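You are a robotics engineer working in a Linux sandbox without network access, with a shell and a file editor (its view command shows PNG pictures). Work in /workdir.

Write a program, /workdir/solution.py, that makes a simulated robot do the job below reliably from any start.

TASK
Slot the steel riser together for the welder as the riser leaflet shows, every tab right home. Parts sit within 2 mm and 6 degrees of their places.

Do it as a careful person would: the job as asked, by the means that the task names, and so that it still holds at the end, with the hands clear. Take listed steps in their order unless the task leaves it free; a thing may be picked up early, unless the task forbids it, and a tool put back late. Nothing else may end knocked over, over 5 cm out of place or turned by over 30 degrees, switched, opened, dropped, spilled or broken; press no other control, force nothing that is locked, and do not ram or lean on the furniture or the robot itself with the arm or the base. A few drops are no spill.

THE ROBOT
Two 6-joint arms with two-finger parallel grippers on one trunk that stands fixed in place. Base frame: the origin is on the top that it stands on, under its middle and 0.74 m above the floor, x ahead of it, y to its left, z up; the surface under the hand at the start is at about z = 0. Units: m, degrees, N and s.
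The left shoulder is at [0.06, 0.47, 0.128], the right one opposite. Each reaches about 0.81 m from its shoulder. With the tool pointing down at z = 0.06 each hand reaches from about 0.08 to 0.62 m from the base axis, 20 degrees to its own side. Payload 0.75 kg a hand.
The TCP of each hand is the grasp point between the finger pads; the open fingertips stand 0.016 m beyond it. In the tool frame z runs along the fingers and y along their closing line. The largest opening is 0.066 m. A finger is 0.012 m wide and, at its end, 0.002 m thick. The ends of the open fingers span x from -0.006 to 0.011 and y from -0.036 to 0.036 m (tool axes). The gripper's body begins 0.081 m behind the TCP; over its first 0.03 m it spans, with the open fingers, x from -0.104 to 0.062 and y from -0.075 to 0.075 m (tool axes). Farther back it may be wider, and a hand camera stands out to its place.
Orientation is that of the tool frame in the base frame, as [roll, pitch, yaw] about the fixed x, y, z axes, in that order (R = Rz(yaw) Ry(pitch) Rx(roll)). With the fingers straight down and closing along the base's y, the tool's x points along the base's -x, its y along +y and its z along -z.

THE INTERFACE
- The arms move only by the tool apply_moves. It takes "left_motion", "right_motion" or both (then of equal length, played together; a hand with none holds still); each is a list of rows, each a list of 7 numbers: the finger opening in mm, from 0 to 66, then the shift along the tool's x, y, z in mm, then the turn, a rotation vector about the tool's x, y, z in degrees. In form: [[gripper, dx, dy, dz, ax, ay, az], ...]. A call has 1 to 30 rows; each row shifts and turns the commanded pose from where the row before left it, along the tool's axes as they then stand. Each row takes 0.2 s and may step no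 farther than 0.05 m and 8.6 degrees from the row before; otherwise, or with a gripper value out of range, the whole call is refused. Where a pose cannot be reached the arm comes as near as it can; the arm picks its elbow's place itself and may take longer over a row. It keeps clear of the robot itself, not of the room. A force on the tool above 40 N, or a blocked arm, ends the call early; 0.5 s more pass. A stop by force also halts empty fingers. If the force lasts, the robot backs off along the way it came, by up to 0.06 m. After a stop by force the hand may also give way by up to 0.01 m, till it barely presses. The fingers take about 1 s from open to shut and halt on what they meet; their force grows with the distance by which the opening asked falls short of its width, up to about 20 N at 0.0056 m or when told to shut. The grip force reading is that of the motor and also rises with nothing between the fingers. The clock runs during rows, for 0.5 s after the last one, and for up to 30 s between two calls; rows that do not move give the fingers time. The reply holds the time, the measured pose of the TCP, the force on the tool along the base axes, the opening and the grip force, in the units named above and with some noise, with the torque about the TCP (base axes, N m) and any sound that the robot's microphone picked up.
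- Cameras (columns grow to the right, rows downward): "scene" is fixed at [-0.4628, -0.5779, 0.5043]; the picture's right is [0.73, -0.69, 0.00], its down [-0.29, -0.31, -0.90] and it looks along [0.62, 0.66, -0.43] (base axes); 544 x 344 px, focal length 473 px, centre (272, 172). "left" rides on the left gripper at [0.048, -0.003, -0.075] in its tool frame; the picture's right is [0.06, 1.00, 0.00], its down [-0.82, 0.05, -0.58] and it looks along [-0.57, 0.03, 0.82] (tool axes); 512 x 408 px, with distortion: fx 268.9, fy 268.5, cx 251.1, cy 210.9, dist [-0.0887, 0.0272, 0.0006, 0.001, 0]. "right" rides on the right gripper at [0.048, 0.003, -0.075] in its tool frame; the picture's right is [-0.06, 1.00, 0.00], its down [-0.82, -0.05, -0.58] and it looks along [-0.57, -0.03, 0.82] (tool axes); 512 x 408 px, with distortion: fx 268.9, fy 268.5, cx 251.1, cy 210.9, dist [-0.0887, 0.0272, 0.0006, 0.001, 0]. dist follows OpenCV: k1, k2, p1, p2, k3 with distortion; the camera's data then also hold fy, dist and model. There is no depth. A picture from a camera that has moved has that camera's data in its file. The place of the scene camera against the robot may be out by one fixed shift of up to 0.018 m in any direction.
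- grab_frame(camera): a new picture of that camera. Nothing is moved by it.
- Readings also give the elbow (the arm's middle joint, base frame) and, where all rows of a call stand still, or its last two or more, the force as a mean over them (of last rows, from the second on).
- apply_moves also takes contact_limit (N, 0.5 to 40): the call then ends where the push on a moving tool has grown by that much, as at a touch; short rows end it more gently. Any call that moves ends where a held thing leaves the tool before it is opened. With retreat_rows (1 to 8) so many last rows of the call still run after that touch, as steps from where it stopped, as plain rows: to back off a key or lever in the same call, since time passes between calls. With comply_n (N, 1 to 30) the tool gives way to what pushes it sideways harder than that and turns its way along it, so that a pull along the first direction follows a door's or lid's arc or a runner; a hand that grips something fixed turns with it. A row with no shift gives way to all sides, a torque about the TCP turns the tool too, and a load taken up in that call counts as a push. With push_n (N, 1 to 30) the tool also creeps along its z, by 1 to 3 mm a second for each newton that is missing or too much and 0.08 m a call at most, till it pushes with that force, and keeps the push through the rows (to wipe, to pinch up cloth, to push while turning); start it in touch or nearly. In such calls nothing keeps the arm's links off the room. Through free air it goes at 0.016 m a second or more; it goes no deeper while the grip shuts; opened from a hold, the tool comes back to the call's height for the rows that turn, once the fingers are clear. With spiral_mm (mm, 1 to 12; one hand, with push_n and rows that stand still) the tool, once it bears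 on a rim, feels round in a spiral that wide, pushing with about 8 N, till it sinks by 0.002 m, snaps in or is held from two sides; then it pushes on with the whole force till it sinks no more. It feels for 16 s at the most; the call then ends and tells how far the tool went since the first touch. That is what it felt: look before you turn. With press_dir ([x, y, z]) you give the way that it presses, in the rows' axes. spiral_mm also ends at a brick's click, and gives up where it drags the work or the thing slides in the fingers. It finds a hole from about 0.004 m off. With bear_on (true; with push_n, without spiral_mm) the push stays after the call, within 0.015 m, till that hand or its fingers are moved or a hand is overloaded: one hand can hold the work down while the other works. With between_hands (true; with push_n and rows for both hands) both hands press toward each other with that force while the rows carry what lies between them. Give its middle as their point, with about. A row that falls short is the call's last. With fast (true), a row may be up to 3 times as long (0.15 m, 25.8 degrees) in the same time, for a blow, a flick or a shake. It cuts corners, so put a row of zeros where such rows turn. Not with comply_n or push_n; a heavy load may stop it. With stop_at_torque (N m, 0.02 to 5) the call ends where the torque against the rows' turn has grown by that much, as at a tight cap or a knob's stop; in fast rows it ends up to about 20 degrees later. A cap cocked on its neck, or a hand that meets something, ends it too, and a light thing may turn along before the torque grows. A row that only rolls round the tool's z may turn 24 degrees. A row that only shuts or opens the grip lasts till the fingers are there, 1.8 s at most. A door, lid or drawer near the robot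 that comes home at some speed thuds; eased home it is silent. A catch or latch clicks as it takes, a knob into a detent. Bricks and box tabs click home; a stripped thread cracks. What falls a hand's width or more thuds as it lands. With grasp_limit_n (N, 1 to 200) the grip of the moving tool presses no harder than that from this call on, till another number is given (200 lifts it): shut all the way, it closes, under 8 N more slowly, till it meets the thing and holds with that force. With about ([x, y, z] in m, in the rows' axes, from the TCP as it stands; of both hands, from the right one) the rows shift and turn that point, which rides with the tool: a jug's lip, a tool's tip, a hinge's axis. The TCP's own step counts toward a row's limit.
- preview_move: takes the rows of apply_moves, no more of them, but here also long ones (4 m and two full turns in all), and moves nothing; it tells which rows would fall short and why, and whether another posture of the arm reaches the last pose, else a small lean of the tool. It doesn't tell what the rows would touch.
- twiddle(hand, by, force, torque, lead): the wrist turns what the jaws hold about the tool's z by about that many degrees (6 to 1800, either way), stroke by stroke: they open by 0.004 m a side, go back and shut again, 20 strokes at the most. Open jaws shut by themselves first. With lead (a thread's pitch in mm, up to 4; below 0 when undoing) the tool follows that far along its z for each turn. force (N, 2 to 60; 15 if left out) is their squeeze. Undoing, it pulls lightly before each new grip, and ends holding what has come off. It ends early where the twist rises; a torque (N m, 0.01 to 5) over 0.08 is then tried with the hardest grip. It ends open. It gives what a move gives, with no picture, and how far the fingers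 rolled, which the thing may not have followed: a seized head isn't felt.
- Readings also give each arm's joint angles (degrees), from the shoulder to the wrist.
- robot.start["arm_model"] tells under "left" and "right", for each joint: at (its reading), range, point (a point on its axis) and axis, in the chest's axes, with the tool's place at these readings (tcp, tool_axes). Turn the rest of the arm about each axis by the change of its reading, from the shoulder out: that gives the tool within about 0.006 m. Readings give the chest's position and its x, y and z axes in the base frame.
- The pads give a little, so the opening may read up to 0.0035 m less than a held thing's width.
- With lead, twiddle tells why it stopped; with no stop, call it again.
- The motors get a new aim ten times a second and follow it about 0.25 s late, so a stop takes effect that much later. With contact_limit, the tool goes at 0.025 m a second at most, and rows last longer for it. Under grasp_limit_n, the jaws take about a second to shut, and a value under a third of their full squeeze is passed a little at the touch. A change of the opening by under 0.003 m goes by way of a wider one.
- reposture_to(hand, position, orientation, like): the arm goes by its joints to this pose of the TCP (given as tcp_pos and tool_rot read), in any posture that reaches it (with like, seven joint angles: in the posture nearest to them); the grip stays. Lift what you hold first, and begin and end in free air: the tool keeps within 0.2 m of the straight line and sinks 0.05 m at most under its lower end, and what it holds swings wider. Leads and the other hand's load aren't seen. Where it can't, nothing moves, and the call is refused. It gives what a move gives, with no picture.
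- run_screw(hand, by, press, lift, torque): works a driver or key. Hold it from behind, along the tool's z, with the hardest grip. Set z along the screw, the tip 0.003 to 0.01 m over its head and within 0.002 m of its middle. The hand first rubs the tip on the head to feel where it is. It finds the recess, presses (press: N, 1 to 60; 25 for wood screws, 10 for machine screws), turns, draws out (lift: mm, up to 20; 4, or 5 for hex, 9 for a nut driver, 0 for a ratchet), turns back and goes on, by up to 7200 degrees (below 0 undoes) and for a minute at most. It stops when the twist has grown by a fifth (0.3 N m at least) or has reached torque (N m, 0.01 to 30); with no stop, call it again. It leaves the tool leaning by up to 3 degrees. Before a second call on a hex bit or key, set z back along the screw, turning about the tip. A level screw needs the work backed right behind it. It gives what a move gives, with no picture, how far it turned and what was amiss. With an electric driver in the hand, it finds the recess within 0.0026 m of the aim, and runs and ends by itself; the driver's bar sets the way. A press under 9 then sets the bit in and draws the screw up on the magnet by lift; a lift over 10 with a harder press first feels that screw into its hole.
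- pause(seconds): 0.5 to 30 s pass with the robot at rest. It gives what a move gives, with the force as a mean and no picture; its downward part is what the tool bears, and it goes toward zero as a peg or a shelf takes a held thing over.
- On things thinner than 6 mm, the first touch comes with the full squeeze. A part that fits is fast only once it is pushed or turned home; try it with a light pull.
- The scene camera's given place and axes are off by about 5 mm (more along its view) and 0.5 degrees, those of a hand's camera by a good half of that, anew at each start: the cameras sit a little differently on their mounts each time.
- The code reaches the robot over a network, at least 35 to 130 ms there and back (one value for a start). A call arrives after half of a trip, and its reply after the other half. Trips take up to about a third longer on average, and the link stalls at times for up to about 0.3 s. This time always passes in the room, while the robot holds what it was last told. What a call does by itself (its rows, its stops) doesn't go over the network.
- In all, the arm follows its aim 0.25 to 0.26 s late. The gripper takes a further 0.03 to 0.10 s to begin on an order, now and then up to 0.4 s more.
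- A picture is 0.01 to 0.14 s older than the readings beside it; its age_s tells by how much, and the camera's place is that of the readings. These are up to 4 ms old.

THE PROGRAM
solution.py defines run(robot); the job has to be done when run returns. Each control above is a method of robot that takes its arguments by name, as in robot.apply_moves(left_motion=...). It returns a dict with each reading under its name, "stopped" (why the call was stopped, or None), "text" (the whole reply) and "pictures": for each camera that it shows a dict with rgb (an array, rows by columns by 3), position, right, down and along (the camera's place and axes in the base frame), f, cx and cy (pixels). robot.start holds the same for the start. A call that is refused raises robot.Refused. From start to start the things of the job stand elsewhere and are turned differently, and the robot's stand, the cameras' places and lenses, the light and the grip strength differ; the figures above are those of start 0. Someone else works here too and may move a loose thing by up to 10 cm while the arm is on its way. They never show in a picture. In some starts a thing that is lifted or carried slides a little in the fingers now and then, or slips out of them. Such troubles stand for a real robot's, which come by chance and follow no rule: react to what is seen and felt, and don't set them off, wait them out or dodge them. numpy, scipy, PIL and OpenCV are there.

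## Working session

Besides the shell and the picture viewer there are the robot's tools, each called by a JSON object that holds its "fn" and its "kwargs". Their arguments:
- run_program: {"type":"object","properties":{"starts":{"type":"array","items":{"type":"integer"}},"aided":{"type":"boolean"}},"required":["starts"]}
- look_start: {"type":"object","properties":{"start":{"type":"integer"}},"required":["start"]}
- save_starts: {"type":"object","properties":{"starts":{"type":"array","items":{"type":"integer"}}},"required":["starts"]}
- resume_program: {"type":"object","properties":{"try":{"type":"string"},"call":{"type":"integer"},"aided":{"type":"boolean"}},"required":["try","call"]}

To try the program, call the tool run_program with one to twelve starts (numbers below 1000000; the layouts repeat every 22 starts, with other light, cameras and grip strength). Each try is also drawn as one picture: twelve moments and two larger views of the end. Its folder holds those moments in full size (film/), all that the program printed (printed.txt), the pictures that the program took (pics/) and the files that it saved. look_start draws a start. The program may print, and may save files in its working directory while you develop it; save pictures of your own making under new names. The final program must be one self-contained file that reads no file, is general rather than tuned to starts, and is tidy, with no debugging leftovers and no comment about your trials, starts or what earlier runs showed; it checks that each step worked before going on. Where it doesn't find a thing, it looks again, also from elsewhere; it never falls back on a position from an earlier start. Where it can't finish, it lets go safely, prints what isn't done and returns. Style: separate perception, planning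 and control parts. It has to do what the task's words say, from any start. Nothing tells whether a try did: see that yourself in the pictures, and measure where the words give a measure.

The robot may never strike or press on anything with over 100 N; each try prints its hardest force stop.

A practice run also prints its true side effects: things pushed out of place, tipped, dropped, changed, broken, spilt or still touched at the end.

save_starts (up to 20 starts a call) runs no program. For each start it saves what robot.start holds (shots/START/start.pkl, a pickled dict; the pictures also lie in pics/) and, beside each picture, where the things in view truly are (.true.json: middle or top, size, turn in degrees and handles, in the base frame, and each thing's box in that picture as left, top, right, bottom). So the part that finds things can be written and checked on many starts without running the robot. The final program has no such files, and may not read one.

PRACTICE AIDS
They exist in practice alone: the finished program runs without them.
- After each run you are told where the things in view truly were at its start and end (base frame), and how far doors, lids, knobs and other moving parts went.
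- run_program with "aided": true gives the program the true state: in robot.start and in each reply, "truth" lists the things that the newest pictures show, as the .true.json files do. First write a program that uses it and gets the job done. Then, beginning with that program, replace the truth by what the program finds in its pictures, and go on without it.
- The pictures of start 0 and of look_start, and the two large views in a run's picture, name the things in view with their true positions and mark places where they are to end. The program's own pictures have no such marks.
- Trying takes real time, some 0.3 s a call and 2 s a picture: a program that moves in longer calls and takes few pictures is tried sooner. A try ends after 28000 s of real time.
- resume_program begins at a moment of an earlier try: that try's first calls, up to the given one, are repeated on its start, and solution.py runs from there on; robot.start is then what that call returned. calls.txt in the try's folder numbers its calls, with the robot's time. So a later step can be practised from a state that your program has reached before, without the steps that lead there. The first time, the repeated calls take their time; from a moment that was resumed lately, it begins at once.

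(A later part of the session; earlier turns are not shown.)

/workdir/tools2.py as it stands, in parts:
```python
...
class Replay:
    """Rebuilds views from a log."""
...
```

{"fn": "run_program", "kwargs": {"starts": [7,11,20,16,21,18,22,24,35,1,28,30], "aided": true}}

```text
start 7: the program ran to its end; ended at 613 s after 587 calls; force stops 0; side effects: none; picture: runs/026_start7/film.png
truly, at the start (base frame, m): cheek plate middle [0.171, 0.334, 0.045], turned -8.0 degrees; cross web middle [0.158, 0.243, 0.04], turned -8.0 degrees; tabbed gusset middle [0.132, -0.113, 0.034], turned 0.0 degrees; short bush middle [-0.015, -0.3, 0.011], turned -6.0 degrees; cheek plate middle [0.165, 0.288, 0.045], turned -8.0 degrees; cross web middle [0.152, 0.197, 0.04], turned -8.0 degrees; tabbed gusset middle [0.132, -0.159, 0.034], turned 0.0 degrees; short bush middle [-0.018, -0.17, 0.011], turned -158.0 degrees; slotted top plate middle [0.196, -0.159, 0.021], turned -90.0 degrees; tall boss middle [0.169, -0.296, 0.015], turned 180.0 degrees; brass pilot middle [0.075, -0.342, 0.02], turned 153.0 degrees; riser leaflet middle [0.362, 0.073, 0.133], turned -93.0 degrees; slotted sole plate middle [0.13, 0.05, 0.006], turned -90.0 degrees; plate rack middle [0.161, 0.266, 0.008], turned -98.0 degrees; bush rack middle [0.13, -0.175, 0.009], turned -90.0 degrees; black rest button middle [0.274, -0.438, 0.023], turned -90.0 degrees
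truly, at the end (base frame, m): cheek plate middle [0.147, 0.05, 0.041], turned -90.0 degrees; cross web middle [0.13, 0.02, 0.036], turned 0.0 degrees; tabbed gusset middle [0.094, 0.05, 0.03], turned -180.0 degrees; short bush middle [0.13, -0.024, 0.013], turned -33.0 degrees; cheek plate middle [0.113, 0.05, 0.041], turned -90.0 degrees; cross web middle [0.13, 0.08, 0.036], turned 0.0 degrees; tabbed gusset middle [0.166, 0.05, 0.03], turned 0.0 degrees; short bush middle [0.13, 0.124, 0.013], turned -171.0 degrees; slotted top plate middle [0.131, 0.05, 0.076], turned -90.0 degrees; tall boss middle [0.169, -0.296, 0.015], turned 180.0 degrees; brass pilot middle [0.075, -0.342, 0.02], turned 153.0 degrees; bush rack middle [0.13, -0.175, 0.009], turned -90.0 degrees; riser leaflet middle [0.362, 0.073, 0.133], turned -93.0 degrees; black rest button middle [0.274, -0.438, 0.023], turned -90.0 degrees; plate rack middle [0.161, 0.267, 0.008], turned -98.0 degrees; slotted sole plate middle [0.13, 0.05, 0.006], turned -90.0 degrees
CRASH 
  File "solution.py", line 1967, in _
    try: return old(self,aims,*o)
                ~~~^^^^^^^^^^^^^^
  File "solution.py", line 1604, in send
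    raise Trouble(f"the {self.side} arm was stopped: {reply['stopped'] or 'out of reach'}")
<run_path>.Trouble: the right arm was stopped: out of reach

start 11: the program ran to its end; ended at 750 s after 722 calls; force stops 0; side effects: none; picture: runs/026_start11/film.png
truly, at the start (base frame, m): cheek plate middle [0.193, 0.329, 0.045], turned -17.0 degrees; cross web middle [0.165, 0.241, 0.04], turned -17.0 degrees; tabbed gusset middle [0.132, -0.113, 0.034], turned 0.0 degrees; short bush middle [0.158, -0.325, 0.011], turned 160.0 degrees; cheek plate middle [0.179, 0.285, 0.045], turned -17.0 degrees; cross web middle [0.152, 0.197, 0.04], turned -17.0 degrees; short bush middle [-0.011, -0.154, 0.011], turned 119.0 degrees; slotted top plate middle [0.196, -0.159, 0.021], turned -90.0 degrees; tall boss middle [0.109, -0.291, 0.015], turned 179.0 degrees; brass pilot middle [0.279, -0.249, 0.02], turned 46.0 degrees; riser leaflet middle [0.406, -0.038, 0.133], turned -89.0 degrees; slotted sole plate middle [0.13, 0.05, 0.006], turned -90.0 degrees; plate rack middle [0.172, 0.263, 0.008], turned -107.0 degrees; bush rack middle [0.13, -0.175, 0.009], turned -90.0 degrees; blue heel post middle [0.328, -0.438, 0.027], turned -90.0 degrees; black rest button middle [0.274, -0.438, 0.023], turned -90.0 degrees
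truly, at the end (base frame, m): cheek plate middle [0.147, 0.05, 0.041], turned -90.0 degrees; cross web middle [0.13, 0.08, 0.036], turned 0.0 degrees; tabbed gusset middle [0.094, 0.05, 0.03], turned 180.0 degrees; short bush middle [0.13, -0.024, 0.013], turned -179.0 degrees; cheek plate middle [0.113, 0.05, 0.041], turned -90.0 degrees; cross web middle [0.13, 0.02, 0.036], turned 0.0 degrees; tabbed gusset middle [0.166, 0.05, 0.03], turned 0.0 degrees; short bush middle [0.13, 0.124, 0.013], turned 101.0 degrees; slotted top plate middle [0.131, 0.051, 0.076], turned -90.0 degrees; tall boss middle [0.131, 0.051, 0.086], turned 29.0 degrees; brass pilot middle [0.131, 0.051, 0.109], turned 52.0 degrees; bush rack middle [0.13, -0.175, 0.009], turned -90.0 degrees; plate rack middle [0.173, 0.266, 0.008], turned -107.0 degrees; black rest button middle [0.274, -0.438, 0.023], turned -90.0 degrees; blue heel post middle [0.328, -0.438, 0.027], turned -90.0 degrees; brass locating pin middle [0.274, -0.492, 0.03], turned -90.0 degrees

start 20: the program ran to its end; ended at 736 s after 703 calls; force stops 0; side effects: none; picture: runs/026_start20/film.png
truly, at the start (base frame, m): cheek plate middle [0.131, 0.329, 0.045], turned 13.0 degrees; cross web middle [0.152, 0.239, 0.04], turned 13.0 degrees; tabbed gusset middle [0.132, -0.113, 0.034], turned 0.0 degrees; short bush middle [-0.013, -0.297, 0.011], turned -175.0 degrees; cheek plate middle [0.142, 0.284, 0.045], turned 13.0 degrees; cross web middle [0.163, 0.194, 0.04], turned 13.0 degrees; tabbed gusset middle [0.132, -0.159, 0.034], turned 0.0 degrees; short bush middle [-0.003, -0.213, 0.011], turned -102.0 degrees; slotted top plate middle [0.196, -0.159, 0.021], turned -90.0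 degrees; tall boss middle [0.193, -0.372, 0.014], turned 141.0 degrees; brass pilot middle [-0.001, -0.132, 0.009], turned -93.0 degrees; riser leaflet middle [0.415, -0.005, 0.133], turned -104.0 degrees; slotted sole plate middle [0.13, 0.05, 0.006], turned -90.0 degrees; bush rack middle [0.13, -0.175, 0.009], turned -90.0 degrees; plate rack middle [0.147, 0.261, 0.008], turned -77.0 degrees
truly, at the end (base frame, m): cheek plate middle [0.113, 0.05, 0.041], turned -90.0 degrees; cross web middle [0.13, 0.02, 0.036], turned 0.0 degrees; short bush middle [0.13, -0.024, 0.013], turned 152.0 degrees; cheek plate middle [0.147, 0.05, 0.041], turned -90.0 degrees; cross web middle [0.13, 0.08, 0.036], turned 0.0 degrees; tabbed gusset middle [0.166, 0.05, 0.03], turned 0.0 degrees; short bush middle [0.13, 0.124, 0.013], turned -112.0 degrees; slotted top plate middle [0.13, 0.05, 0.076], turned -91.0 degrees; tall boss middle [0.13, 0.051, 0.086], turned -178.0 degrees; brass pilot middle [0.13, 0.051, 0.109], turned -124.0 degrees; plate rack middle [0.147, 0.263, 0.008], turned -77.0 degrees; bush rack middle [0.13, -0.176, 0.009], turned -90.0 degrees; slotted sole plate middle [0.13, 0.05, 0.006], turned -90.0 degrees; riser leaflet middle [0.415, -0.005, 0.133], turned -104.0 degrees

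start 16: the program ran to its end; ended at 596 s after 561 calls; force stops 0; side effects: none; picture: runs/026_start16/film.png
truly, at the start (base frame, m): cheek plate middle [0.128, 0.356, 0.045], turned 5.0 degrees; cross web middle [0.137, 0.264, 0.04], turned 5.0 degrees; tabbed gusset middle [0.132, -0.113, 0.034], turned 0.0 degrees; short bush middle [0.252, -0.049, 0.011], turned -93.0 degrees; cheek plate middle [0.133, 0.31, 0.045], turned 5.0 degrees; cross web middle [0.141, 0.219, 0.04], turned 5.0 degrees; tabbed gusset middle [0.132, -0.159, 0.034], turned 0.0 degrees; short bush middle [-0.006, -0.134, 0.011], turned 11.0 degrees; slotted top plate middle [0.196, -0.159, 0.021], turned -90.0 degrees; tall boss middle [0.261, -0.36, 0.014], turned -169.0 degrees; brass pilot middle [0.116, -0.293, 0.02], turned 26.0 degrees; riser leaflet middle [0.405, 0.046, 0.133], turned -96.0 degrees; slotted sole plate middle [0.13, 0.05, 0.006], turned -90.0 degrees; bush rack middle [0.13, -0.175, 0.009], turned -90.0 degrees; plate rack middle [0.135, 0.287, 0.008], turned -85.0 degrees; blue heel post middle [0.328, -0.438, 0.027], turned -90.0 degrees
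truly, at the end (base frame, m): cheek plate middle [0.113, 0.05, 0.041], turned -90.0 degrees; cross web middle [0.13, 0.02, 0.036], turned 0.0 degrees; tabbed gusset middle [0.094, 0.05, 0.03], turned -180.0 degrees; short bush middle [0.13, 0.124, 0.013], turned -102.0 degrees; cheek plate middle [0.147, 0.05, 0.041], turned -90.0 degrees; cross web middle [0.13, 0.08, 0.036], turned 0.0 degrees; tabbed gusset middle [0.166, 0.05, 0.03], turned 0.0 degrees; short bush middle [0.13, -0.024, 0.013], turned -19.0 degrees; slotted top plate middle [0.196, -0.159, 0.021], turned -91.0 degrees; tall boss middle [0.261, -0.36, 0.014], turned -169.0 degrees; brass pilot middle [0.116, -0.293, 0.02], turned 26.0 degrees; bush rack middle [0.13, -0.175, 0.009], turned -90.0 degrees; slotted sole plate middle [0.13, 0.05, 0.006], turned -90.0 degrees; plate rack middle [0.134, 0.29, 0.008], turned -85.0 degrees; riser leaflet middle [0.405, 0.046, 0.133], turned -96.0 degrees; brass locating pin middle [0.274, -0.492, 0.03], turned -90.0 degrees
CRASH ~~^^^^^^^^^^^^^^
  File "solution.py", line 1604, in send
    raise Trouble(f"the {self.side} arm was stopped: {reply['stopped'] or 'out of reach'}")
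<run_path>.Trouble: the left arm was stopped: stopped in row 2 (right hand): the held thing left the tool; the commanded pose is now the measured one

start 21: the program did not end by itself; ended at 65 s after 47 calls; force stops 0; side effects: none; picture: runs/026_start21/film.png
truly, at the start (base frame, m): cheek plate middle [0.09, 0.34, 0.045], turned 21.0 degrees; cross web middle [0.123, 0.254, 0.04], turned 21.0 degrees; tabbed gusset middle [0.112, -0.093, 0.034], turned 1.0 degrees; short bush middle [0.01, 0.087, 0.011], turned -138.0 degrees; cheek plate middle [0.106, 0.297, 0.045], turned 21.0 degrees; cross web middle [0.139, 0.211, 0.04], turned 21.0 degrees; tabbed gusset middle [0.113, -0.139, 0.034], turned 1.0 degrees; short bush middle [-0.011, -0.266, 0.011], turned -119.0 degrees; slotted top plate middle [0.177, -0.138, 0.021], turned -89.0 degrees; tall boss middle [-0.028, -0.205, 0.014], turned 51.0 degrees; brass pilot middle [0.115, -0.322, 0.02], turned 129.0 degrees; riser leaflet middle [0.391, 0.067, 0.133], turned -87.0 degrees; slotted sole plate middle [0.13, 0.05, 0.006], turned -90.0 degrees; plate rack middle [0.115, 0.275, 0.008], turned -69.0 degrees; bush rack middle [0.112, -0.155, 0.009], turned -89.0 degrees; blue heel post middle [0.328, -0.438, 0.027], turned -90.0 degrees
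truly, at the end (base frame, m): cheek plate middle [0.09, 0.34, 0.045], turned 21.0 degrees; cross web middle [0.123, 0.254, 0.04], turned 21.0 degrees; tabbed gusset middle [0.112, -0.093, 0.034], turned 1.0 degrees; short bush middle [0.01, 0.087, 0.011], turned -138.0 degrees; cheek plate middle [0.106, 0.297, 0.045], turned 21.0 degrees; cross web middle [0.139, 0.211, 0.04], turned 21.0 degrees; tabbed gusset middle [0.113, -0.139, 0.034], turned 1.0 degrees; short bush middle [-0.011, -0.266, 0.011], turned -119.0 degrees; slotted top plate middle [0.177, -0.138, 0.021], turned -89.0 degrees; tall boss middle [-0.028, -0.205, 0.014], turned 51.0 degrees; brass pilot middle [0.115, -0.322, 0.02], turned 129.0 degrees; plate rack middle [0.115, 0.275, 0.008], turned -69.0 degrees; bush rack middle [0.112, -0.155, 0.009], turned -89.0 degrees; black rest button middle [0.274, -0.438, 0.023], turned -90.0 degrees; slotted sole plate middle [0.13, 0.05, 0.006], turned -90.0 degrees; blue heel post middle [0.328, -0.438, 0.027], turned -90.0 degrees

start 18: the program ran to its end; ended at 718 s after 707 calls; force stops 0; side effects: none; picture: runs/026_start18/film.png
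truly, at the start (base frame, m): cheek plate middle [0.155, 0.346, 0.045], turned -15.0 degrees; cross web middle [0.132, 0.257, 0.04], turned -15.0 degrees; tabbed gusset middle [0.132, -0.113, 0.034], turned 0.0 degrees; short bush middle [0.246, 0.069, 0.011], turned -89.0 degrees; cheek plate middle [0.143, 0.302, 0.045], turned -15.0 degrees; cross web middle [0.12, 0.213, 0.04], turned -15.0 degrees; tabbed gusset middle [0.132, -0.159, 0.034], turned 0.0 degrees; short bush middle [0.06, -0.341, 0.011], turned -126.0 degrees; slotted top plate middle [0.196, -0.159, 0.021], turned -90.0 degrees; tall boss middle [0.176, -0.351, 0.014], turned -56.0 degrees; brass pilot middle [0.254, -0.14, 0.02], turned -153.0 degrees; riser leaflet middle [0.405, -0.031, 0.133], turned -97.0 degrees; plate rack middle [0.137, 0.279, 0.008], turned -105.0 degrees; slotted sole plate middle [0.13, 0.05, 0.006], turned -90.0 degrees; bush rack middle [0.13, -0.175, 0.009], turned -90.0 degrees; black rest button middle [0.274, -0.438, 0.023], turned -90.0 degrees
truly, at the end (base frame, m): cheek plate middle [0.113, 0.05, 0.041], turned -90.0 degrees; cross web middle [0.13, 0.08, 0.036], turned 0.0 degrees; tabbed gusset middle [0.094, 0.05, 0.03], turned -180.0 degrees; short bush middle [0.13, 0.124, 0.013], turned -95.0 degrees; cheek plate middle [0.147, 0.05, 0.041], turned -90.0 degrees; cross web middle [0.13, 0.02, 0.036], turned 0.0 degrees; tabbed gusset middle [0.166, 0.05, 0.03], turned 0.0 degrees; short bush middle [0.13, -0.024, 0.013], turned 144.0 degrees; slotted top plate middle [0.13, 0.05, 0.076], turned -91.0 degrees; tall boss middle [0.13, 0.05, 0.086], turned -24.0 degrees; brass pilot middle [0.13, 0.05, 0.109], turned -136.0 degrees; bush rack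 middle [0.13, -0.176, 0.009], turned -90.0 degrees; plate rack middle [0.137, 0.281, 0.008], turned -104.0 degrees; black rest button middle [0.274, -0.438, 0.023], turned -90.0 degrees; brass locating pin middle [0.274, -0.492, 0.03], turned -90.0 degrees; riser leaflet middle [0.405, -0.031, 0.133], turned -97.0 degrees

start 22: the program ran to its end; ended at 620 s after 590 calls; force stops 0; side effects: riser top is still touched; picture: runs/026_start22/film.png
truly, at the start (base frame, m): cheek plate middle [0.107, 0.336, 0.045], turned 20.0 degrees; cross web middle [0.138, 0.25, 0.04], turned 20.0 degrees; tabbed gusset middle [0.132, -0.113, 0.034], turned 0.0 degrees; short bush middle [-0.005, -0.214, 0.011], turned 165.0 degrees; cheek plate middle [0.123, 0.293, 0.045], turned 20.0 degrees; cross web middle [0.154, 0.206, 0.04], turned 20.0 degrees; tabbed gusset middle [0.132, -0.159, 0.034], turned 0.0 degrees; short bush middle [-0.013, -0.123, 0.011], turned 166.0 degrees; slotted top plate middle [0.196, -0.159, 0.021], turned -90.0 degrees; tall boss middle [0.316, -0.312, 0.014], turned 169.0 degrees; brass pilot middle [0.264, -0.102, 0.02], turned 85.0 degrees; riser leaflet middle [0.402, -0.013, 0.133], turned -94.0 degrees; bush rack middle [0.13, -0.175, 0.009], turned -90.0 degrees; slotted sole plate middle [0.13, 0.05, 0.006], turned -90.0 degrees; plate rack middle [0.13, 0.271, 0.008], turned -70.0 degrees; red guide post middle [0.436, -0.438, 0.043], turned -90.0 degrees
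truly, at the end (base frame, m): cheek plate middle [0.113, 0.05, 0.041], turned 90.0 degrees; cross web middle [0.13, 0.02, 0.036], turned 0.0 degrees; tabbed gusset middle [0.094, 0.05, 0.03], turned 180.0 degrees; short bush middle [0.13, -0.024, 0.013], turned 143.0 degrees; cheek plate middle [0.147, 0.05, 0.041], turned 90.0 degrees; cross web middle [0.13, 0.08, 0.036], turned 0.0 degrees; tabbed gusset middle [0.166, 0.05, 0.03], turned 0.0 degrees; short bush middle [0.13, 0.124, 0.013], turned 154.0 degrees; slotted top plate middle [0.126, 0.065, 0.085], turned -90.0 degrees; tall boss middle [0.316, -0.312, 0.014], turned 169.0 degrees; brass pilot middle [0.264, -0.102, 0.02], turned 85.0 degrees; slotted sole plate middle [0.13, 0.05, 0.006], turned -90.0 degrees; plate rack middle [0.13, 0.271, 0.008], turned -70.0 degrees; riser leaflet middle [0.402, -0.013, 0.133], turned -94.0 degrees; bush rack middle [0.13, -0.176, 0.009], turned -90.0 degrees
CRASH n.part,plan.base,plan.seat))); return r
                                                                                          ~~~^^^^^^^^^^^^^^^^^^
  File "solution.py", line 1892, in place
    raise Trouble(f"the {part.name} does not go home")
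<run_path>.Trouble: the top plate does not go home

start 24: the program ran to its end; ended at 758 s after 774 calls; force stops 0; side effects: none; picture: runs/026_start24/film.png
truly, at the start (base frame, m): cheek plate middle [0.161, 0.358, 0.045], turned 14.0 degrees; cross web middle [0.184, 0.268, 0.04], turned 14.0 degrees; tabbed gusset middle [0.132, -0.113, 0.034], turned 0.0 degrees; short bush middle [0.024, 0.133, 0.011], turned -25.0 degrees; cheek plate middle [0.173, 0.313, 0.045], turned 14.0 degrees; cross web middle [0.195, 0.224, 0.04], turned 14.0 degrees; tabbed gusset middle [0.132, -0.159, 0.034], turned 0.0 degrees; short bush middle [0.015, -0.345, 0.011], turned 115.0 degrees; slotted top plate middle [0.196, -0.159, 0.021], turned -90.0 degrees; brass pilot middle [0.343, -0.337, 0.02], turned 166.0 degrees; riser leaflet middle [0.378, 0.092, 0.133], turned -90.0 degrees; bush rack middle [0.13, -0.175, 0.009], turned -90.0 degrees; slotted sole plate middle [0.13, 0.05, 0.006], turned -90.0 degrees; plate rack middle [0.178, 0.291, 0.008], turned -76.0 degrees; blue heel post middle [0.328, -0.438, 0.027], turned -90.0 degrees; black rest button middle [0.274, -0.438, 0.023], turned -90.0 degrees
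truly, at the end (base frame, m): cheek plate middle [0.147, 0.05, 0.041], turned -90.0 degrees; cross web middle [0.13, 0.02, 0.036], turned 0.0 degrees; tabbed gusset middle [0.094, 0.05, 0.03], turned -180.0 degrees; short bush middle [0.13, 0.124, 0.013], turned -12.0 degrees; cheek plate middle [0.113, 0.05, 0.041], turned -90.0 degrees; cross web middle [0.13, 0.08, 0.036], turned 0.0 degrees; tabbed gusset middle [0.166, 0.05, 0.03], turned 0.0 degrees; short bush middle [0.13, -0.024, 0.013], turned 5.0 degrees; slotted top plate middle [0.13, 0.051, 0.076], turned -90.0 degrees; tall boss middle [0.13, 0.051, 0.086], turned -134.0 degrees; brass pilot middle [0.13, 0.051, 0.109], turned -127.0 degrees; bush rack middle [0.13, -0.175, 0.009], turned -90.0 degrees; plate rack middle [0.178, 0.291, 0.008], turned -75.0 degrees; black rest button middle [0.274, -0.438, 0.023], turned -90.0 degrees; blue heel post middle [0.328, -0.438, 0.027], turned -90.0 degrees; brass locating pin middle [0.274, -0.492, 0.03], turned -90.0 degrees

start 35: the program ran to its end; ended at 687 s after 730 calls; force stops 0; side effects: none; picture: runs/026_start35/film.png
truly, at the start (base frame, m): cheek plate middle [0.082, 0.326, 0.045], turned 8.0 degrees; cross web middle [0.094, 0.235, 0.04], turned 8.0 degrees; tabbed gusset middle [0.132, -0.113, 0.034], turned 0.0 degrees; short bush middle [0.178, -0.389, 0.011], turned -165.0 degrees; cheek plate middle [0.088, 0.281, 0.045], turned 8.0 degrees; cross web middle [0.101, 0.19, 0.04], turned 8.0 degrees; tabbed gusset middle [0.132, -0.159, 0.034], turned 0.0 degrees; short bush middle [0.233, -0.325, 0.011], turned -30.0 degrees; slotted top plate middle [0.196, -0.159, 0.021], turned -90.0 degrees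; tall boss middle [0.058, -0.313, 0.014], turned 55.0 degrees; brass pilot middle [0.245, 0.007, 0.02], turned 1.0 degrees; riser leaflet middle [0.416, -0.023, 0.133], turned -81.0 degrees; slotted sole plate middle [0.13, 0.05, 0.006], turned -90.0 degrees; bush rack middle [0.13, -0.175, 0.009], turned -90.0 degrees; plate rack middle [0.091, 0.258, 0.008], turned -82.0 degrees; black rest button middle [0.274, -0.438, 0.023], turned -90.0 degrees
truly, at the end (base frame, m): cheek plate middle [0.112, 0.05, 0.041], turned 90.0 degrees; cross web middle [0.13, 0.02, 0.036], turned 0.0 degrees; tabbed gusset middle [0.093, 0.05, 0.03], turned -180.0 degrees; short bush middle [0.13, 0.124, 0.013], turned 107.0 degrees; cheek plate middle [0.147, 0.05, 0.041], turned 90.0 degrees; cross web middle [0.13, 0.08, 0.036], turned 0.0 degrees; tabbed gusset middle [0.166, 0.05, 0.03], turned 0.0 degrees; slotted top plate middle [0.142, 0.052, 0.084], turned -90.0 degrees; tall boss middle [0.058, -0.313, 0.014], turned 55.0 degrees; brass pilot middle [0.245, 0.007, 0.02], turned 1.0 degrees; slotted sole plate middle [0.13, 0.05, 0.006], turned -90.0 degrees; plate rack middle [0.091, 0.261, 0.008], turned -82.0 degrees; riser leaflet middle [0.416, -0.023, 0.133], turned -81.0 degrees; bush rack middle [0.13, -0.175, 0.009], turned -90.0 degrees
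CRASH f_seat(plan.part,plan.base,plan.seat))); return r
                                                                                          ~~~^^^^^^^^^^^^^^^^^^
  File "solution.py", line 1897, in place
    raise Trouble(f"the {part.name} is not home")
<run_path>.Trouble: the top plate is not home

start 1: the program ran to its end; ended at 431 s after 427 calls; force stops 0; side effects: none; picture: runs/026_start1/film.png
truly, at the start (base frame, m): cheek plate middle [0.141, 0.346, 0.045], turned -23.0 degrees; cross web middle [0.105, 0.262, 0.04], turned -23.0 degrees; tabbed gusset middle [0.125, -0.109, 0.034], turned -3.0 degrees; short bush middle [0.352, -0.298, 0.011], turned -31.0 degrees; cheek plate middle [0.123, 0.304, 0.045], turned -23.0 degrees; cross web middle [0.086, 0.22, 0.04], turned -23.0 degrees; tabbed gusset middle [0.122, -0.155, 0.034], turned -3.0 degrees; slotted top plate middle [0.186, -0.158, 0.021], turned -93.0 degrees; tall boss middle [-0.023, -0.172, 0.014], turned 29.0 degrees; brass pilot middle [0.253, 0.117, 0.02], turned -179.0 degrees; red guide post middle [0.436, -0.438, 0.043], turned -90.0 degrees; red guide post middle [0.436, -0.546, 0.043], turned -90.0 degrees; blue heel post middle [0.382, -0.492, 0.027], turned -90.0 degrees; blue heel post middle [0.328, -0.438, 0.027], turned -90.0 degrees; black rest button middle [0.328, -0.492, 0.023], turned -90.0 degrees; blue heel post middle [0.382, -0.546, 0.027], turned -90.0 degrees
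truly, at the end (base frame, m): cheek plate middle [0.113, 0.05, 0.041], turned -90.0 degrees; cross web middle [0.107, 0.261, 0.04], turned -24.0 degrees; tabbed gusset middle [0.094, 0.05, 0.03], turned 180.0 degrees; short bush middle [0.13, 0.124, 0.013], turned 25.0 degrees; cheek plate middle [0.147, 0.05, 0.041], turned -90.0 degrees; cross web middle [0.086, 0.22, 0.04], turned -24.0 degrees; tabbed gusset middle [0.166, 0.05, 0.03], turned 0.0 degrees; short bush middle [0.13, -0.024, 0.013], turned 159.0 degrees; slotted top plate middle [0.186, -0.159, 0.021], turned -93.0 degrees; tall boss middle [-0.023, -0.172, 0.014], turned 29.0 degrees; brass pilot middle [0.253, 0.117, 0.02], turned -179.0 degrees; plate rack middle [0.114, 0.283, 0.008], turned -114.0 degrees; riser leaflet middle [0.381, 0.091, 0.133], turned -90.0 degrees; slotted sole plate middle [0.13, 0.05, 0.006], turned -90.0 degrees; bush rack middle [0.12, -0.172, 0.009], turned -93.0 degrees; black rest button middle [0.274, -0.438, 0.023], turned -90.0 degrees
CRASH                             ~^^^^^^^^^^^^
  File "solution.py", line 1967, in _
    try: return old(self,aims,*o)
                ~~~^^^^^^^^^^^^^^
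  File "solution.py", line 1607, in send
    raise Trouble(f"the {self.held.name} left the fingers")
<run_path>.Trouble: the cross web left the fingers

start 28: the program ran to its end; ended at 704 s after 668 calls; force stops 0; side effects: none; picture: runs/026_start28/film.png
truly, at the start (base frame, m): cheek plate middle [0.125, 0.291, 0.045], turned -7.0 degrees; cross web middle [0.113, 0.2, 0.04], turned -7.0 degrees; tabbed gusset middle [0.102, -0.147, 0.034], turned 3.0 degrees; short bush middle [-0.035, -0.249, 0.011], turned 129.0 degrees; cheek plate middle [0.119, 0.246, 0.045], turned -7.0 degrees; cross web middle [0.107, 0.154, 0.04], turned -7.0 degrees; tabbed gusset middle [0.104, -0.193, 0.034], turned 3.0 degrees; short bush middle [0.343, -0.348, 0.011], turned -54.0 degrees; slotted top plate middle [0.168, -0.19, 0.021], turned -87.0 degrees; tall boss middle [0.223, -0.342, 0.014], turned -49.0 degrees; brass pilot middle [0.237, -0.106, 0.02], turned 142.0 degrees; riser leaflet middle [0.372, -0.001, 0.133], turned -91.0 degrees; slotted sole plate middle [0.13, 0.0, 0.006], turned -90.0 degrees; plate rack middle [0.116, 0.223, 0.008], turned -97.0 degrees; bush rack middle [0.103, -0.209, 0.009], turned -87.0 degrees; black rest button middle [0.274, -0.488, 0.023], turned -90.0 degrees
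truly, at the end (base frame, m): cheek plate middle [0.113, 0.0, 0.041], turned -90.0 degrees; cross web middle [0.13, 0.03, 0.036], turned 0.0 degrees; tabbed gusset middle [0.094, 0.0, 0.03], turned 180.0 degrees; short bush middle [0.13, -0.074, 0.013], turned 92.0 degrees; cheek plate middle [0.147, 0.0, 0.041], turned -90.0 degrees; cross web middle [0.13, -0.03, 0.036], turned 0.0 degrees; tabbed gusset middle [0.166, 0.0, 0.03], turned 0.0 degrees; short bush middle [0.13, 0.074, 0.013], turned 14.0 degrees; slotted top plate middle [0.131, 0.0, 0.076], turned -90.0 degrees; tall boss middle [0.131, 0.0, 0.086], turned -12.0 degrees; brass pilot middle [0.131, 0.001, 0.109], turned 150.0 degrees; bush rack middle [0.103, -0.209, 0.009], turned -87.0 degrees; plate rack middle [0.116, 0.227, 0.008], turned -97.0 degrees; black rest button middle [0.274, -0.488, 0.023], turned -90.0 degrees; blue heel post middle [0.328, -0.488, 0.027], turned -90.0 degrees; slotted sole plate middle [0.13, 0.0, 0.006], turned -90.0 degrees

start 30: the program did not end by itself; ended at 59 s after 46 calls; force stops 0; side effects: none; picture: runs/026_start30/film.png
truly, at the start (base frame, m): cheek plate middle [0.115, 0.322, 0.045], turned 9.0 degrees; cross web middle [0.129, 0.231, 0.04], turned 9.0 degrees; tabbed gusset middle [0.113, -0.112, 0.034], turned -1.0 degrees; short bush middle [0.191, -0.354, 0.011], turned 157.0 degrees; cheek plate middle [0.122, 0.277, 0.045], turned 9.0 degrees; cross web middle [0.136, 0.186, 0.04], turned 9.0 degrees; tabbed gusset middle [0.113, -0.158, 0.034], turned -1.0 degrees; short bush middle [-0.016, -0.238, 0.011], turned -170.0 degrees; slotted top plate middle [0.177, -0.159, 0.021], turned -91.0 degrees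; tall boss middle [0.224, -0.044, 0.014], turned -160.0 degrees; brass pilot middle [0.31, -0.307, 0.02], turned 145.0 degrees; riser leaflet middle [0.378, 0.094, 0.133], turned -96.0 degrees; red guide post middle [0.436, -0.438, 0.043], turned -90.0 degrees; blue heel post middle [0.328, -0.438, 0.027], turned -90.0 degrees; black rest button middle [0.274, -0.438, 0.023], turned -90.0 degrees; slotted sole plate middle [0.13, 0.05, 0.006], turned -90.0 degrees
truly, at the end (base frame, m): cheek plate middle [0.115, 0.322, 0.045], turned 9.0 degrees; cross web middle [0.129, 0.231, 0.04], turned 9.0 degrees; tabbed gusset middle [0.113, -0.112, 0.034], turned -1.0 degrees; short bush middle [0.191, -0.354, 0.011], turned 157.0 degrees; cheek plate middle [0.122, 0.277, 0.045], turned 9.0 degrees; cross web middle [0.136, 0.186, 0.04], turned 9.0 degrees; tabbed gusset middle [0.113, -0.158, 0.034], turned -1.0 degrees; short bush middle [-0.016, -0.238, 0.011], turned -170.0 degrees; slotted top plate middle [0.177, -0.159, 0.021], turned -91.0 degrees; tall boss middle [0.224, -0.044, 0.014], turned -160.0 degrees; brass pilot middle [0.31, -0.307, 0.02], turned 145.0 degrees; plate rack middle [0.125, 0.254, 0.008], turned -81.0 degrees; bush rack middle [0.11, -0.174, 0.009], turned -91.0 degrees; riser leaflet middle [0.378, 0.094, 0.133], turned -96.0 degrees; slotted sole plate middle [0.13, 0.05, 0.006], turned -90.0 degrees; post rack middle [0.355, -0.492, 0.01], turned -90.0 degrees
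```

```bash
cd /workdir; for k in 7 11 20 16 21 18 22 24 35 1 28 30; do echo "== $k: $(grep -c ^HOME runs/026_start$k/ex.txt) home; $(grep -E '^END' runs/026_start$k/ex.txt)"; grep -E '^(TROUBLE|SOUND)' runs/026_start$k/ex.txt | cut -c1-200; done; for k in 21 30; do tail -5 runs/026_start$k/printed.txt; ls runs/026_start$k; tail -3 runs/026_start$k/calls.txt | cut -c1-200; done
```

```text
== 7: 9 home; END [613s #587] real 981
TROUBLE [613s #587] the right arm was stopped: out of reach
== 11: 11 home; END [750s #722] real 1090
== 20: 11 home; END [736s #703] real 1100
== 16: 8 home; END [596s #561] real 903
TROUBLE [596s #561] the left arm was stopped: stopped in row 2 (right hand): the held thing left the tool; the commanded pose is now the measured one
== 21: 0 home; 
== 18: 11 home; END [718s #707] real 1067
== 22: 8 home; END [619s #590] real 978
TROUBLE [619s #590] the top plate does not go home
== 24: 11 home; END [758s #774] real 1113
== 35: 8 home; END [686s #730] real 1087
TROUBLE [686s #730] the top plate is not home
== 1: 6 home; END [431s #427] real 703
TROUBLE [431s #427] the cross web left the fingers
== 28: 11 home; END [704s #668] real 1049
== 30: 0 home; 
calls.txt
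ex.txt
film
film.png
pics
printed.txt
solution.py
45 64.0 s apply_moves
46 64.0 s grab_frame
47 65.4 s apply_moves
calls.txt
ex.txt
film
film.png
pics
printed.txt
solution.py
44 57.7 s apply_moves
45 57.8 s grab_frame
46 59.2 s apply_moves
```

```bash
cd /workdir && cat runs/026_start21/printed.txt | head; free -m; cat /sys/fs/cgroup/memory.max /sys/fs/cgroup/memory.peak /sys/fs/cgroup/memory.events 2>/dev/null; ls -la --time-style=full-iso runs/026_start21 runs/026_start30 | cut -c30-; echo; tail -32 runs/026_start1/ex.txt | head -9 | cut -c1-220; echo; grep -A14 'PICK.*top plate' runs/026_start16/ex.txt | cut -c1-220;  echo; grep -A9 'PICK.*boss' runs/026_start7/ex.txt | cut -c1-220
```

```text
               total        used        free      shared  buff/cache   available
Mem:            3987         353        3564          13         300        3634
Swap:              0           0           0


4096 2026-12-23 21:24:36.646175956 +0000 .
4096 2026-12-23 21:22:40.438181175 +0000 ..
1000 1970-01-01 00:00:00.000000000 +0000 calls.txt
   0 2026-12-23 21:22:14.794182326 +0000 ex.txt
4096 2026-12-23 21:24:36.086175981 +0000 film
9385 1970-01-01 00:00:00.000000000 +0000 film.png
4096 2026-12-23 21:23:22.631538738 +0000 pics
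   0 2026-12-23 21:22:13.265508310 +0000 printed.txt
2695 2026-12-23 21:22:12.883412488 +0000 solution.py



4096 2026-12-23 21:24:58.890174957 +0000 .
4096 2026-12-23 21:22:40.438181175 +0000 ..
 977 1970-01-01 00:00:00.000000000 +0000 calls.txt
   0 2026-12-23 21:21:41.902183804 +0000 ex.txt
4096 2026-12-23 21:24:58.282174984 +0000 film
4051 1970-01-01 00:00:00.000000000 +0000 film.png
4096 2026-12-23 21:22:30.598471800 +0000 pics
   0 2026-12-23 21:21:41.438183824 +0000 printed.txt
2695 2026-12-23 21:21:41.051541378 +0000 solution.py

    ~~~~~~~~~~~~^^^^^^
  File "solution.py", line 1912, in fit_one
    self.carry_out(plan)
    ~~~~~~~~~~~~~~^^^^^^
  File "solution.py", line 1902, in carry_out
    self.pick(plan)
    ~~~~~~~~~^^^^^^
  File "solution.py", line 1956, in <lambda>
    old=getattr(cls,name); setattr(cls,name,lambda *a,**k:f(old,*a,**k))

PICK [575s #544] top plate right [ 194.3 -159.8   17.1] seat sole plate [ 0.  0. 60.] lean 1 price 7
  look 64 [583s #546] 0.84 0.84 h1 cam 0.2 moved (-0.6 0.4 -0.1 | -0.8 0.3 -0.5) cpu 0.2
    creep 0.0,0.4,2.2/0.5 0.2,-0.2,1.2/0.6 0.8,0.5,2.2/0.6 0.2,0.3,1.5/0.6
  look 65 [586s #551] 0.76 0.76 h1 cam 0.1 moved (0.3 0.0 -0.1 | -0.4 0.1 -0.0) cpu 0.1
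    creep 0.0,-0.0,1.3/0.3 -0.4,-0.3,0.7/0.4 0.0,0.4,0.8/0.3 0.2,0.1,1.0/0.3
  take [592s #556] width 55.7 (0.1 0.0 1.0 | 0.0 0.1 0.0)
    creep -0.6,-1.1,-0.9/0.1 -0.7,-1.3,-0.9/0.1 0.1,0.5,-0.9/0.1
PLACE [595s #560]
STOP [595s #561] apply_moves stopped in row 2 (right hand): the held thing left the tool; the commanded pose is now the measured one ["left joints allow a turn about the tool's z of: [250.0, -90.0]", 'stopped in row 2 (r
TROUBLE [596s #561] the left arm was stopped: stopped in row 2 (right hand): the held thing left the tool; the commanded pose is now the measured one
Traceback (most recent call last):
  File "solution.py", line 2020, in run
    try: job.run()
         ~~~~~~~^^
  File "solution.py", line 1926, in run

PICK [600s #577] tall boss right [ 171.7 -289.    15.9] seat sole plate [ 0.  0. 68.] lean 30 price 27
  look 69 [608s #580] 0.70 0.70 h1 cam 0.3 moved (-0.1 -0.3 0.7 | 0.6 -0.3 0.0) cpu 0.1
    creep -0.7,-1.3,1.4/0.2 0.9,-0.3,2.5/0.6 -0.8,-0.1,2.9/0.4 -0.6,-0.1,0.3/0.6
  look 70 [611s #585] 0.77 0.77 h1 cam 0.1 moved (-0.0 0.2 -0.4 | -0.0 -0.2 -0.0) cpu 0.1
STOP [612s #587] apply_moves None ["right hand out of reach, approached as far as the arm can: row 1 (row 1: the arm would meet the robot's body; short by 0.003 m and 0.0 degrees)", "right joints allow a turn about the t
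TROUBLE [613s #587] the right arm was stopped: out of reach
    creep 0.2,0.2,0.7/0.7
Traceback (most recent call last):
  File "solution.py", line 2020, in run
    try: job.run()
```

```bash
cd /workdir && for k in 22 35; do echo == $k; grep -A48 'PICK.*top plate' runs/026_start$k/ex.txt | grep -v creep | cut -c1-190 | head -26; done; grep -h 'take' runs/026_start*/ex.txt | awk '{print $5}' | sort -n | uniq -c | tr '\n' ' '
```

```text
== 22
PICK [553s #522] top plate right [ 196.2 -157.3   17.3] seat sole plate [ 0.  0. 60.] lean 2 price 8
  look 62 [560s #524] 0.84 0.84 h1 cam 0.3 moved (-0.5 0.6 -0.0 | -0.8 0.4 0.2) cpu 0.2
  look 63 [563s #528] 0.76 0.76 h1 cam 0.5 moved (0.3 -0.0 -0.1 | -0.4 0.0 -0.0) cpu 0.1
  take [569s #534] width 55.7 (-0.1 0.0 0.0 | 0.0 0.1 0.0)
PLACE [572s #538]
  look 64 [583s #543] 0.81 0.77 h2 cam 1.2 0.5 slip (-0.6 0.1 0.4 | 1.1 -0.7 -0.2) seat (-3.8 4.1 13.9 | -1.4 0.8 0.7) cpu 1.5
  look 65 [586s #546] 0.76 0.63 h2 cam 6.2 1.6 slip (-0.3 -0.1 0.2 | -0.6 0.1 -0.0) seat (-1.0 -5.3 14.2 | 1.0 -0.0 -1.5) cpu 1.6
    sink True -2.6,0.8,-0.3f8
  look 66 [588s #549] 0.73 0.57 h2 cam 1.0 0.5 slip (-0.1 -0.0 0.3 | 0.4 -0.3 -0.1) seat (-0.7 3.0 11.2 | -0.3 -0.2 0.6) cpu 1.3
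  look 67 [592s #554] 0.73 0.75 h2 cam 6.4 1.2 slip (0.2 0.1 -0.4 | -0.2 0.3 0.2) seat (-0.9 -0.8 19.6 | -1.0 0.6 0.5) cpu 1.0
  look 68 [597s #561] 0.86 0.59 h2 cam 5.3 1.0 slip (0.1 0.0 0.0 | -0.0 -0.1 -0.0) seat (-1.3 -2.0 16.6 | 0.2 0.5 -0.3) cpu 0.9
    sink False -0.1,2.0,18.0f1 -0.8,-2.9,16.8f1 1.7,0.4,15.6f2 1.7,0.7,15.5f16 1.2,0.6,15.3f2 0.7,0.4,15.3f6 0.8,0.5,15.4f4
  look 69 [603s #570] 0.84 0.59 h3 cam 4.5 1.1 slip (0.3 0.0 -0.3 | 0.4 0.7 0.1) seat (-1.4 -1.9 19.1 | -0.5 -0.1 -0.6) cpu 1.7
  look 70 [606s #573] 0.82 0.59 h2 cam 1.1 0.7 slip (-0.2 0.0 0.1 | 0.1 0.0 -0.0) seat (-2.4 0.2 19.9 | -0.8 0.1 -0.7) cpu 1.1
    sink False 0.4,-0.3,6.9f2 1.4,0.6,7.2f6 -0.5,0.7,7.1f7 -0.4,0.9,7.2f8 0.0,1.3,7.1f4
  look 71 [611s #580] 0.87 0.58 h2 cam 3.2 1.1 slip (0.0 -0.0 -0.1 | 0.1 0.0 0.0) seat (-1.1 -0.8 22.7 | -0.2 -0.3 -0.0) cpu 2.0
  look 72 [614s #583] 0.75 0.59 h2 cam 4.9 1.6 slip (-0.1 -0.0 0.0 | 0.0 0.6 -0.0) seat (-2.4 -1.7 27.4 | -1.0 -0.3 0.1) cpu 1.4
    sink False 1.8,-1.1,15.2f3 2.0,1.4,15.1f5 1.3,2.4,15.0f9 0.8,2.4,13.9f16 1.0,1.3,13.9f-3
  look 73 [619s #590] 0.71 0.53 h2 cam 4.8 2.3 slip (0.1 -0.4 -0.9 | 0.5 0.3 -0.4) seat (-2.3 4.0 23.4 | -0.3 0.1 0.2) cpu 1.2
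TROUBLE [619s #590] the top plate does not go home
Traceback (most recent call last):
  File "solution.py", line 2020, in run
    try: job.run()
         ~~~~~~~^^
  File "solution.py", line 1926, in run
    self.fit_one(kind)
== 35
PICK [580s #612] top plate right [ 194.5 -159.9   17.6] seat sole plate [ 0.  0. 60.] lean 1 price 7
  look 66 [588s #614] 0.84 0.84 h1 cam 0.2 moved (-0.1 0.3 -0.1 | -0.5 0.0 0.0) cpu 0.1
  look 67 [591s #619] 0.74 0.74 h1 cam 0.2 moved (0.1 -0.1 -0.1 | -0.3 0.0 -0.1) cpu 0.2
  take [596s #624] width 55.9 (-0.1 0.0 0.9 | 0.0 -0.0 0.0)
PLACE [600s #628]
  look 68 [611s #633] 0.79 0.72 h1 cam 0.7 1.1 slip (-0.8 -0.1 0.1 | 0.7 0.2 -0.1) seat (-3.1 1.8 16.7 | -1.4 1.7 0.9) cpu 0.9
  look 69 [613s #636] 0.77 0.76 h2 cam 0.7 0.7 slip (-0.1 0.1 0.6 | 0.0 -0.5 0.2) seat (-2.5 -3.6 14.9 | -0.0 0.5 -1.1) cpu 1.5
    sink True -1.7,0.9,0.3f5
  look 70 [615s #639] 0.78 0.74 h1 cam 1.1 0.5 slip (-0.0 0.0 -0.0 | -0.1 0.1 0.0) seat (0.3 2.4 12.0 | 0.1 -0.3 0.1) cpu 0.6
  look 71 [617s #642] 0.78 0.75 h1 cam 0.4 0.3 slip (0.0 0.0 0.0 | 0.0 -0.0 -0.0) seat (-0.1 -0.4 11.4 | 0.2 -0.2 0.5) cpu 0.9
    sink False 0.9,-0.4,10.4f1 0.2,-0.2,9.1f0 -1.0,0.1,6.1f-0 0.0,-0.4,2.4f1 0.0,-0.4,2.2f-0 0.0,0.2,2.2f3 0.1,0.4,1.8f11 -0.3,0.3,1.1f11 -0.4,0.3,0.9f12 -0.4,0.3,0.9f15 -0.5,0.4,3.8f-7
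  look 72 [627s #655] 0.78 0.74 h2 cam 0.4 0.4 slip (0.1 -0.0 -0.6 | 0.6 0.3 0.1) seat (0.6 0.8 3.2 | -0.6 -0.1 -0.1) cpu 1.3
  look 73 [630s #659] 0.83 0.74 h2 cam 1.2 0.5 slip (-0.1 -0.0 0.1 | 0.3 0.0 -0.0) seat (0.4 -0.7 20.6 | -0.9 0.2 -0.2) cpu 1.4
    sink True 0.5,-0.5,6.6f4 -0.2,0.0,4.0f10 -0.2,-0.5,0.5f10
  look 74 [634s #664] 0.74 0.55 h2 cam 5.7 0.7 slip (0.1 -0.0 0.0 | -0.0 -0.0 0.0) seat (-0.4 3.6 19.4 | 1.0 -0.5 -0.2) cpu 0.9
  look 75 [641s #674] 0.63 0.46 h2 cam 6.1 1.9 slip (-0.0 0.2 -3.3 | -1.4 0.2 -0.5) seat (0.3 4.1 8.6 | 3.2 -0.3 0.2) cpu 1.4
  look 76 [648s #683] 0.96 0.68 h2 cam 5.4 2.2 slip (0.9 -0.0 -9.4 | -0.8 -1.3 0.4) seat (-3.2 5.0 18.1 | 0.8 -0.7 -0.0) cpu 1.4
    sink False -2.5,-2.1,14.8f13 -1.8,-1.4,14.8f26 -1.8,-1.3,14.9f27 -1.8,-1.3,14.9f30 1.1,3.7,14.8f20 1.2,3.4,14.6f23 1.3,3.5,14.7f12
  look 77 [655s #692] 0.63 0.62 h3 cam 3.6 2.2 slip (-0.8 0.1 0.1 | -0.6 0.3 0.0) seat (10.7 0.4 12.1 | 0.4 -1.5 -0.7) cpu 1.8
  look 78 [659s #696] 0.62 0.56 h2 cam 2.7 1.0 slip (0.0 -0.0 0.0 | 0.2 -0.0 -0.0) seat (0.4 -2.1 14.4 | -0.5 -0.3 0.6) cpu 1.0
    sink True 2.1,-0.8,-1.8f5
  look 79 [661s #699] 0.62 0.56 h2 cam 0.6 0.5 slip (-0.0 0.0 0.0 | -0.1 -0.0 -0.0) seat (-0.7 -3.2 11.0 | -0.1 0.0 0.1) cpu 1.2
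  look 80 [667s #707] 0.63 0.59 h2 cam 0.4 0.4 slip (0.0 -0.0 0.0 | 0.2 0.0 0.0) seat (0.2 -2.6 13.4 | -0.1 -0.5 0.3) cpu 1.7
  look 81 [674s #715] 0.63 0.63 h2 cam 4.7 0.8 slip (0.0 0.1 -0.1 | -0.3 0.1 -0.0) seat (-0.2 -0.6 7.7 | 0.1 -0.0 0.2) cpu 1.8
    sink False 0.8,-0.3,9.0f16 0.8,-0.3,9.0f18 0.9,-0.2,8.9f19 1.2,0.3,8.0f19 1.2,0.6,7.7f11 1.3,0.7,7.8f2
  look 82 [680s #723] 0.62 0.52 h3 cam 5.8 1.3 slip (-0.0 -0.0 0.1 | 0.1 -0.1 0.0) seat (1.4 1.6 0.1 | 0.0 -0.1 0.5) cpu 1.4
      8 4.9      10 5.0       3 5.3       5 5.5      18 5.6      11 5.7       3 5.8       1 5.9       1 16.3       2 16.4       1 16.5       1 16.6       1 24.1       1 24.4       4 24.5       2 24.6       3 24.7       1 24.8       4 24.9       1 25.0       3 25.1       2 28.5       2 29.0       1 29.1       1 29.3       2 55.5       1 55.6       3 55.7       1 55.8       2 55.9 
```

```bash
cd /workdir && dmesg 2>/dev/null | tail -3; grep -B7 -m1 '^TROUBLE' runs/026_start1/ex.txt | cut -c1-200; cat > n13.py <<'E'
from tools2 import *
for run in ('026_start1','026_start16','021_start1'):
    R=Replay('runs/'+run); print(run)
    for m in R.moves[-7:]: print('  ',m['side'],m['by'],len(m['aims']),'t %.1f'%m['t'],'w %.1f'%m['w'],m['f'],m['tool'][:3,3])
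E
python n13.py
```

```text
PICK [411s #407] cross web left [103.8 264.8  16.3] seat sole plate [-30.   0.   0.] lean 1 price 11
  look 43 [417s #409] 0.73 0.73 h1 cam 0.2 moved (0.0 -0.7 0.0 | -0.4 -0.1 0.2) cpu 0.2
    creep 0.1,-2.2,-0.1/0.4 0.2,-0.2,1.8/0.5 0.5,-0.2,1.9/0.6 0.5,0.2,2.1/0.1
  look 44 [420s #414] 0.74 0.74 h1 cam 0.3 moved (-0.1 -0.6 -0.0 | -0.4 0.1 -0.3) cpu 0.2
    creep 0.2,-0.2,0.8/0.4 0.4,-0.3,0.8/0.4 -0.2,0.4,1.1/0.7 0.2,-0.2,1.4/0.3 -1.0,0.8,-0.9/0.7 0.3,-1.5,0.5/0.6 0.9,-1.4,0.7/0.5 -0.3,-0.2,0.7/0.5
  take [428s #423] width 5.5 (-0.3 0.0 0.7 | 0.0 0.3 0.0)
    creep -0.5,1.9,-2.3/0.3 -0.3,0.6,-1.4/0.4 -0.5,0.2,-0.6/0.3
TROUBLE [431s #427] the cross web left the fingers
026_start1
   left nudge 1 t 425.9 w 15.7 [-1.0, 4.7, -2.6] [106.35 261.85  81.96]
   left nudge 1 t 426.7 w 15.7 [3.1, -7.2, -0.7] [105.18 263.14  82.02]
   left set_fingers 2 t 427.8 w 5.5 [2.4, -7.9, 0.3] [105.1  263.64  81.72]
   left nudge 1 t 428.6 w 5.5 [1.6, -0.5, -9.5] [104.73 265.01  84.58]
   left nudge 1 t 429.4 w 5.5 [1.2, -0.8, -9.3] [105.03 263.59  90.52]
   left nudge 1 t 430.1 w 6.4 [0.4, 0.3, -7.6] [104.79 263.39  96.33]
   left follow 1 t 430.9 w 0.0 [0.6, -0.3, -6.6] [103.81 261.97 117.14]
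026_start16
   right nudge 1 t 589.8 w 65.9 [1.5, 1.5, 4.1] [ 194.12 -157.03   29.91]
   right set_fingers 2 t 591.5 w 55.7 [0.4, 1.6, 7.2] [ 194.14 -157.17   29.68]
   right nudge 1 t 592.3 w 55.7 [-0.4, 0.1, -10.4] [ 193.66 -158.14   33.9 ]
   right nudge 1 t 593.1 w 55.7 [0.1, 0.6, -11.7] [ 193.53 -158.31   38.9 ]
   right nudge 1 t 593.9 w 55.7 [-0.9, 0.2, -12.5] [ 194.28 -156.54   43.93]
   right follow 1 t 594.8 w 56.3 [0.3, 0.2, -6.7] [ 194.58 -156.15   66.46]
   left follow 12 t 595.9 w 65.9 [-2.2, 9.1, -1.3] [129.88  84.34 132.49]
021_start1
   right nudge 1 t 572.0 w 66.1 [1.0, 0.6, 3.7] [ 191.59 -152.51   27.97]
   right set_fingers 2 t 573.7 w 55.7 [1.2, 2.7, 5.6] [ 191.39 -152.5    27.85]
   right nudge 1 t 574.5 w 55.7 [1.9, 0.5, -10.7] [ 190.54 -153.61   32.53]
   right nudge 1 t 575.2 w 55.7 [0.3, 0.8, -11.5] [ 191.12 -152.66   36.54]
   right nudge 1 t 576.0 w 55.7 [-0.5, 0.8, -11.0] [ 191.34 -153.06   41.72]
   right follow 1 t 576.8 w 55.7 [0.7, 0.7, -10.2] [ 192.25 -154.31   59.77]
   right follow 14 t 579.1 w 0.0 [3.8, 9.1, 0.9] [185.31 -78.16 126.12]
```

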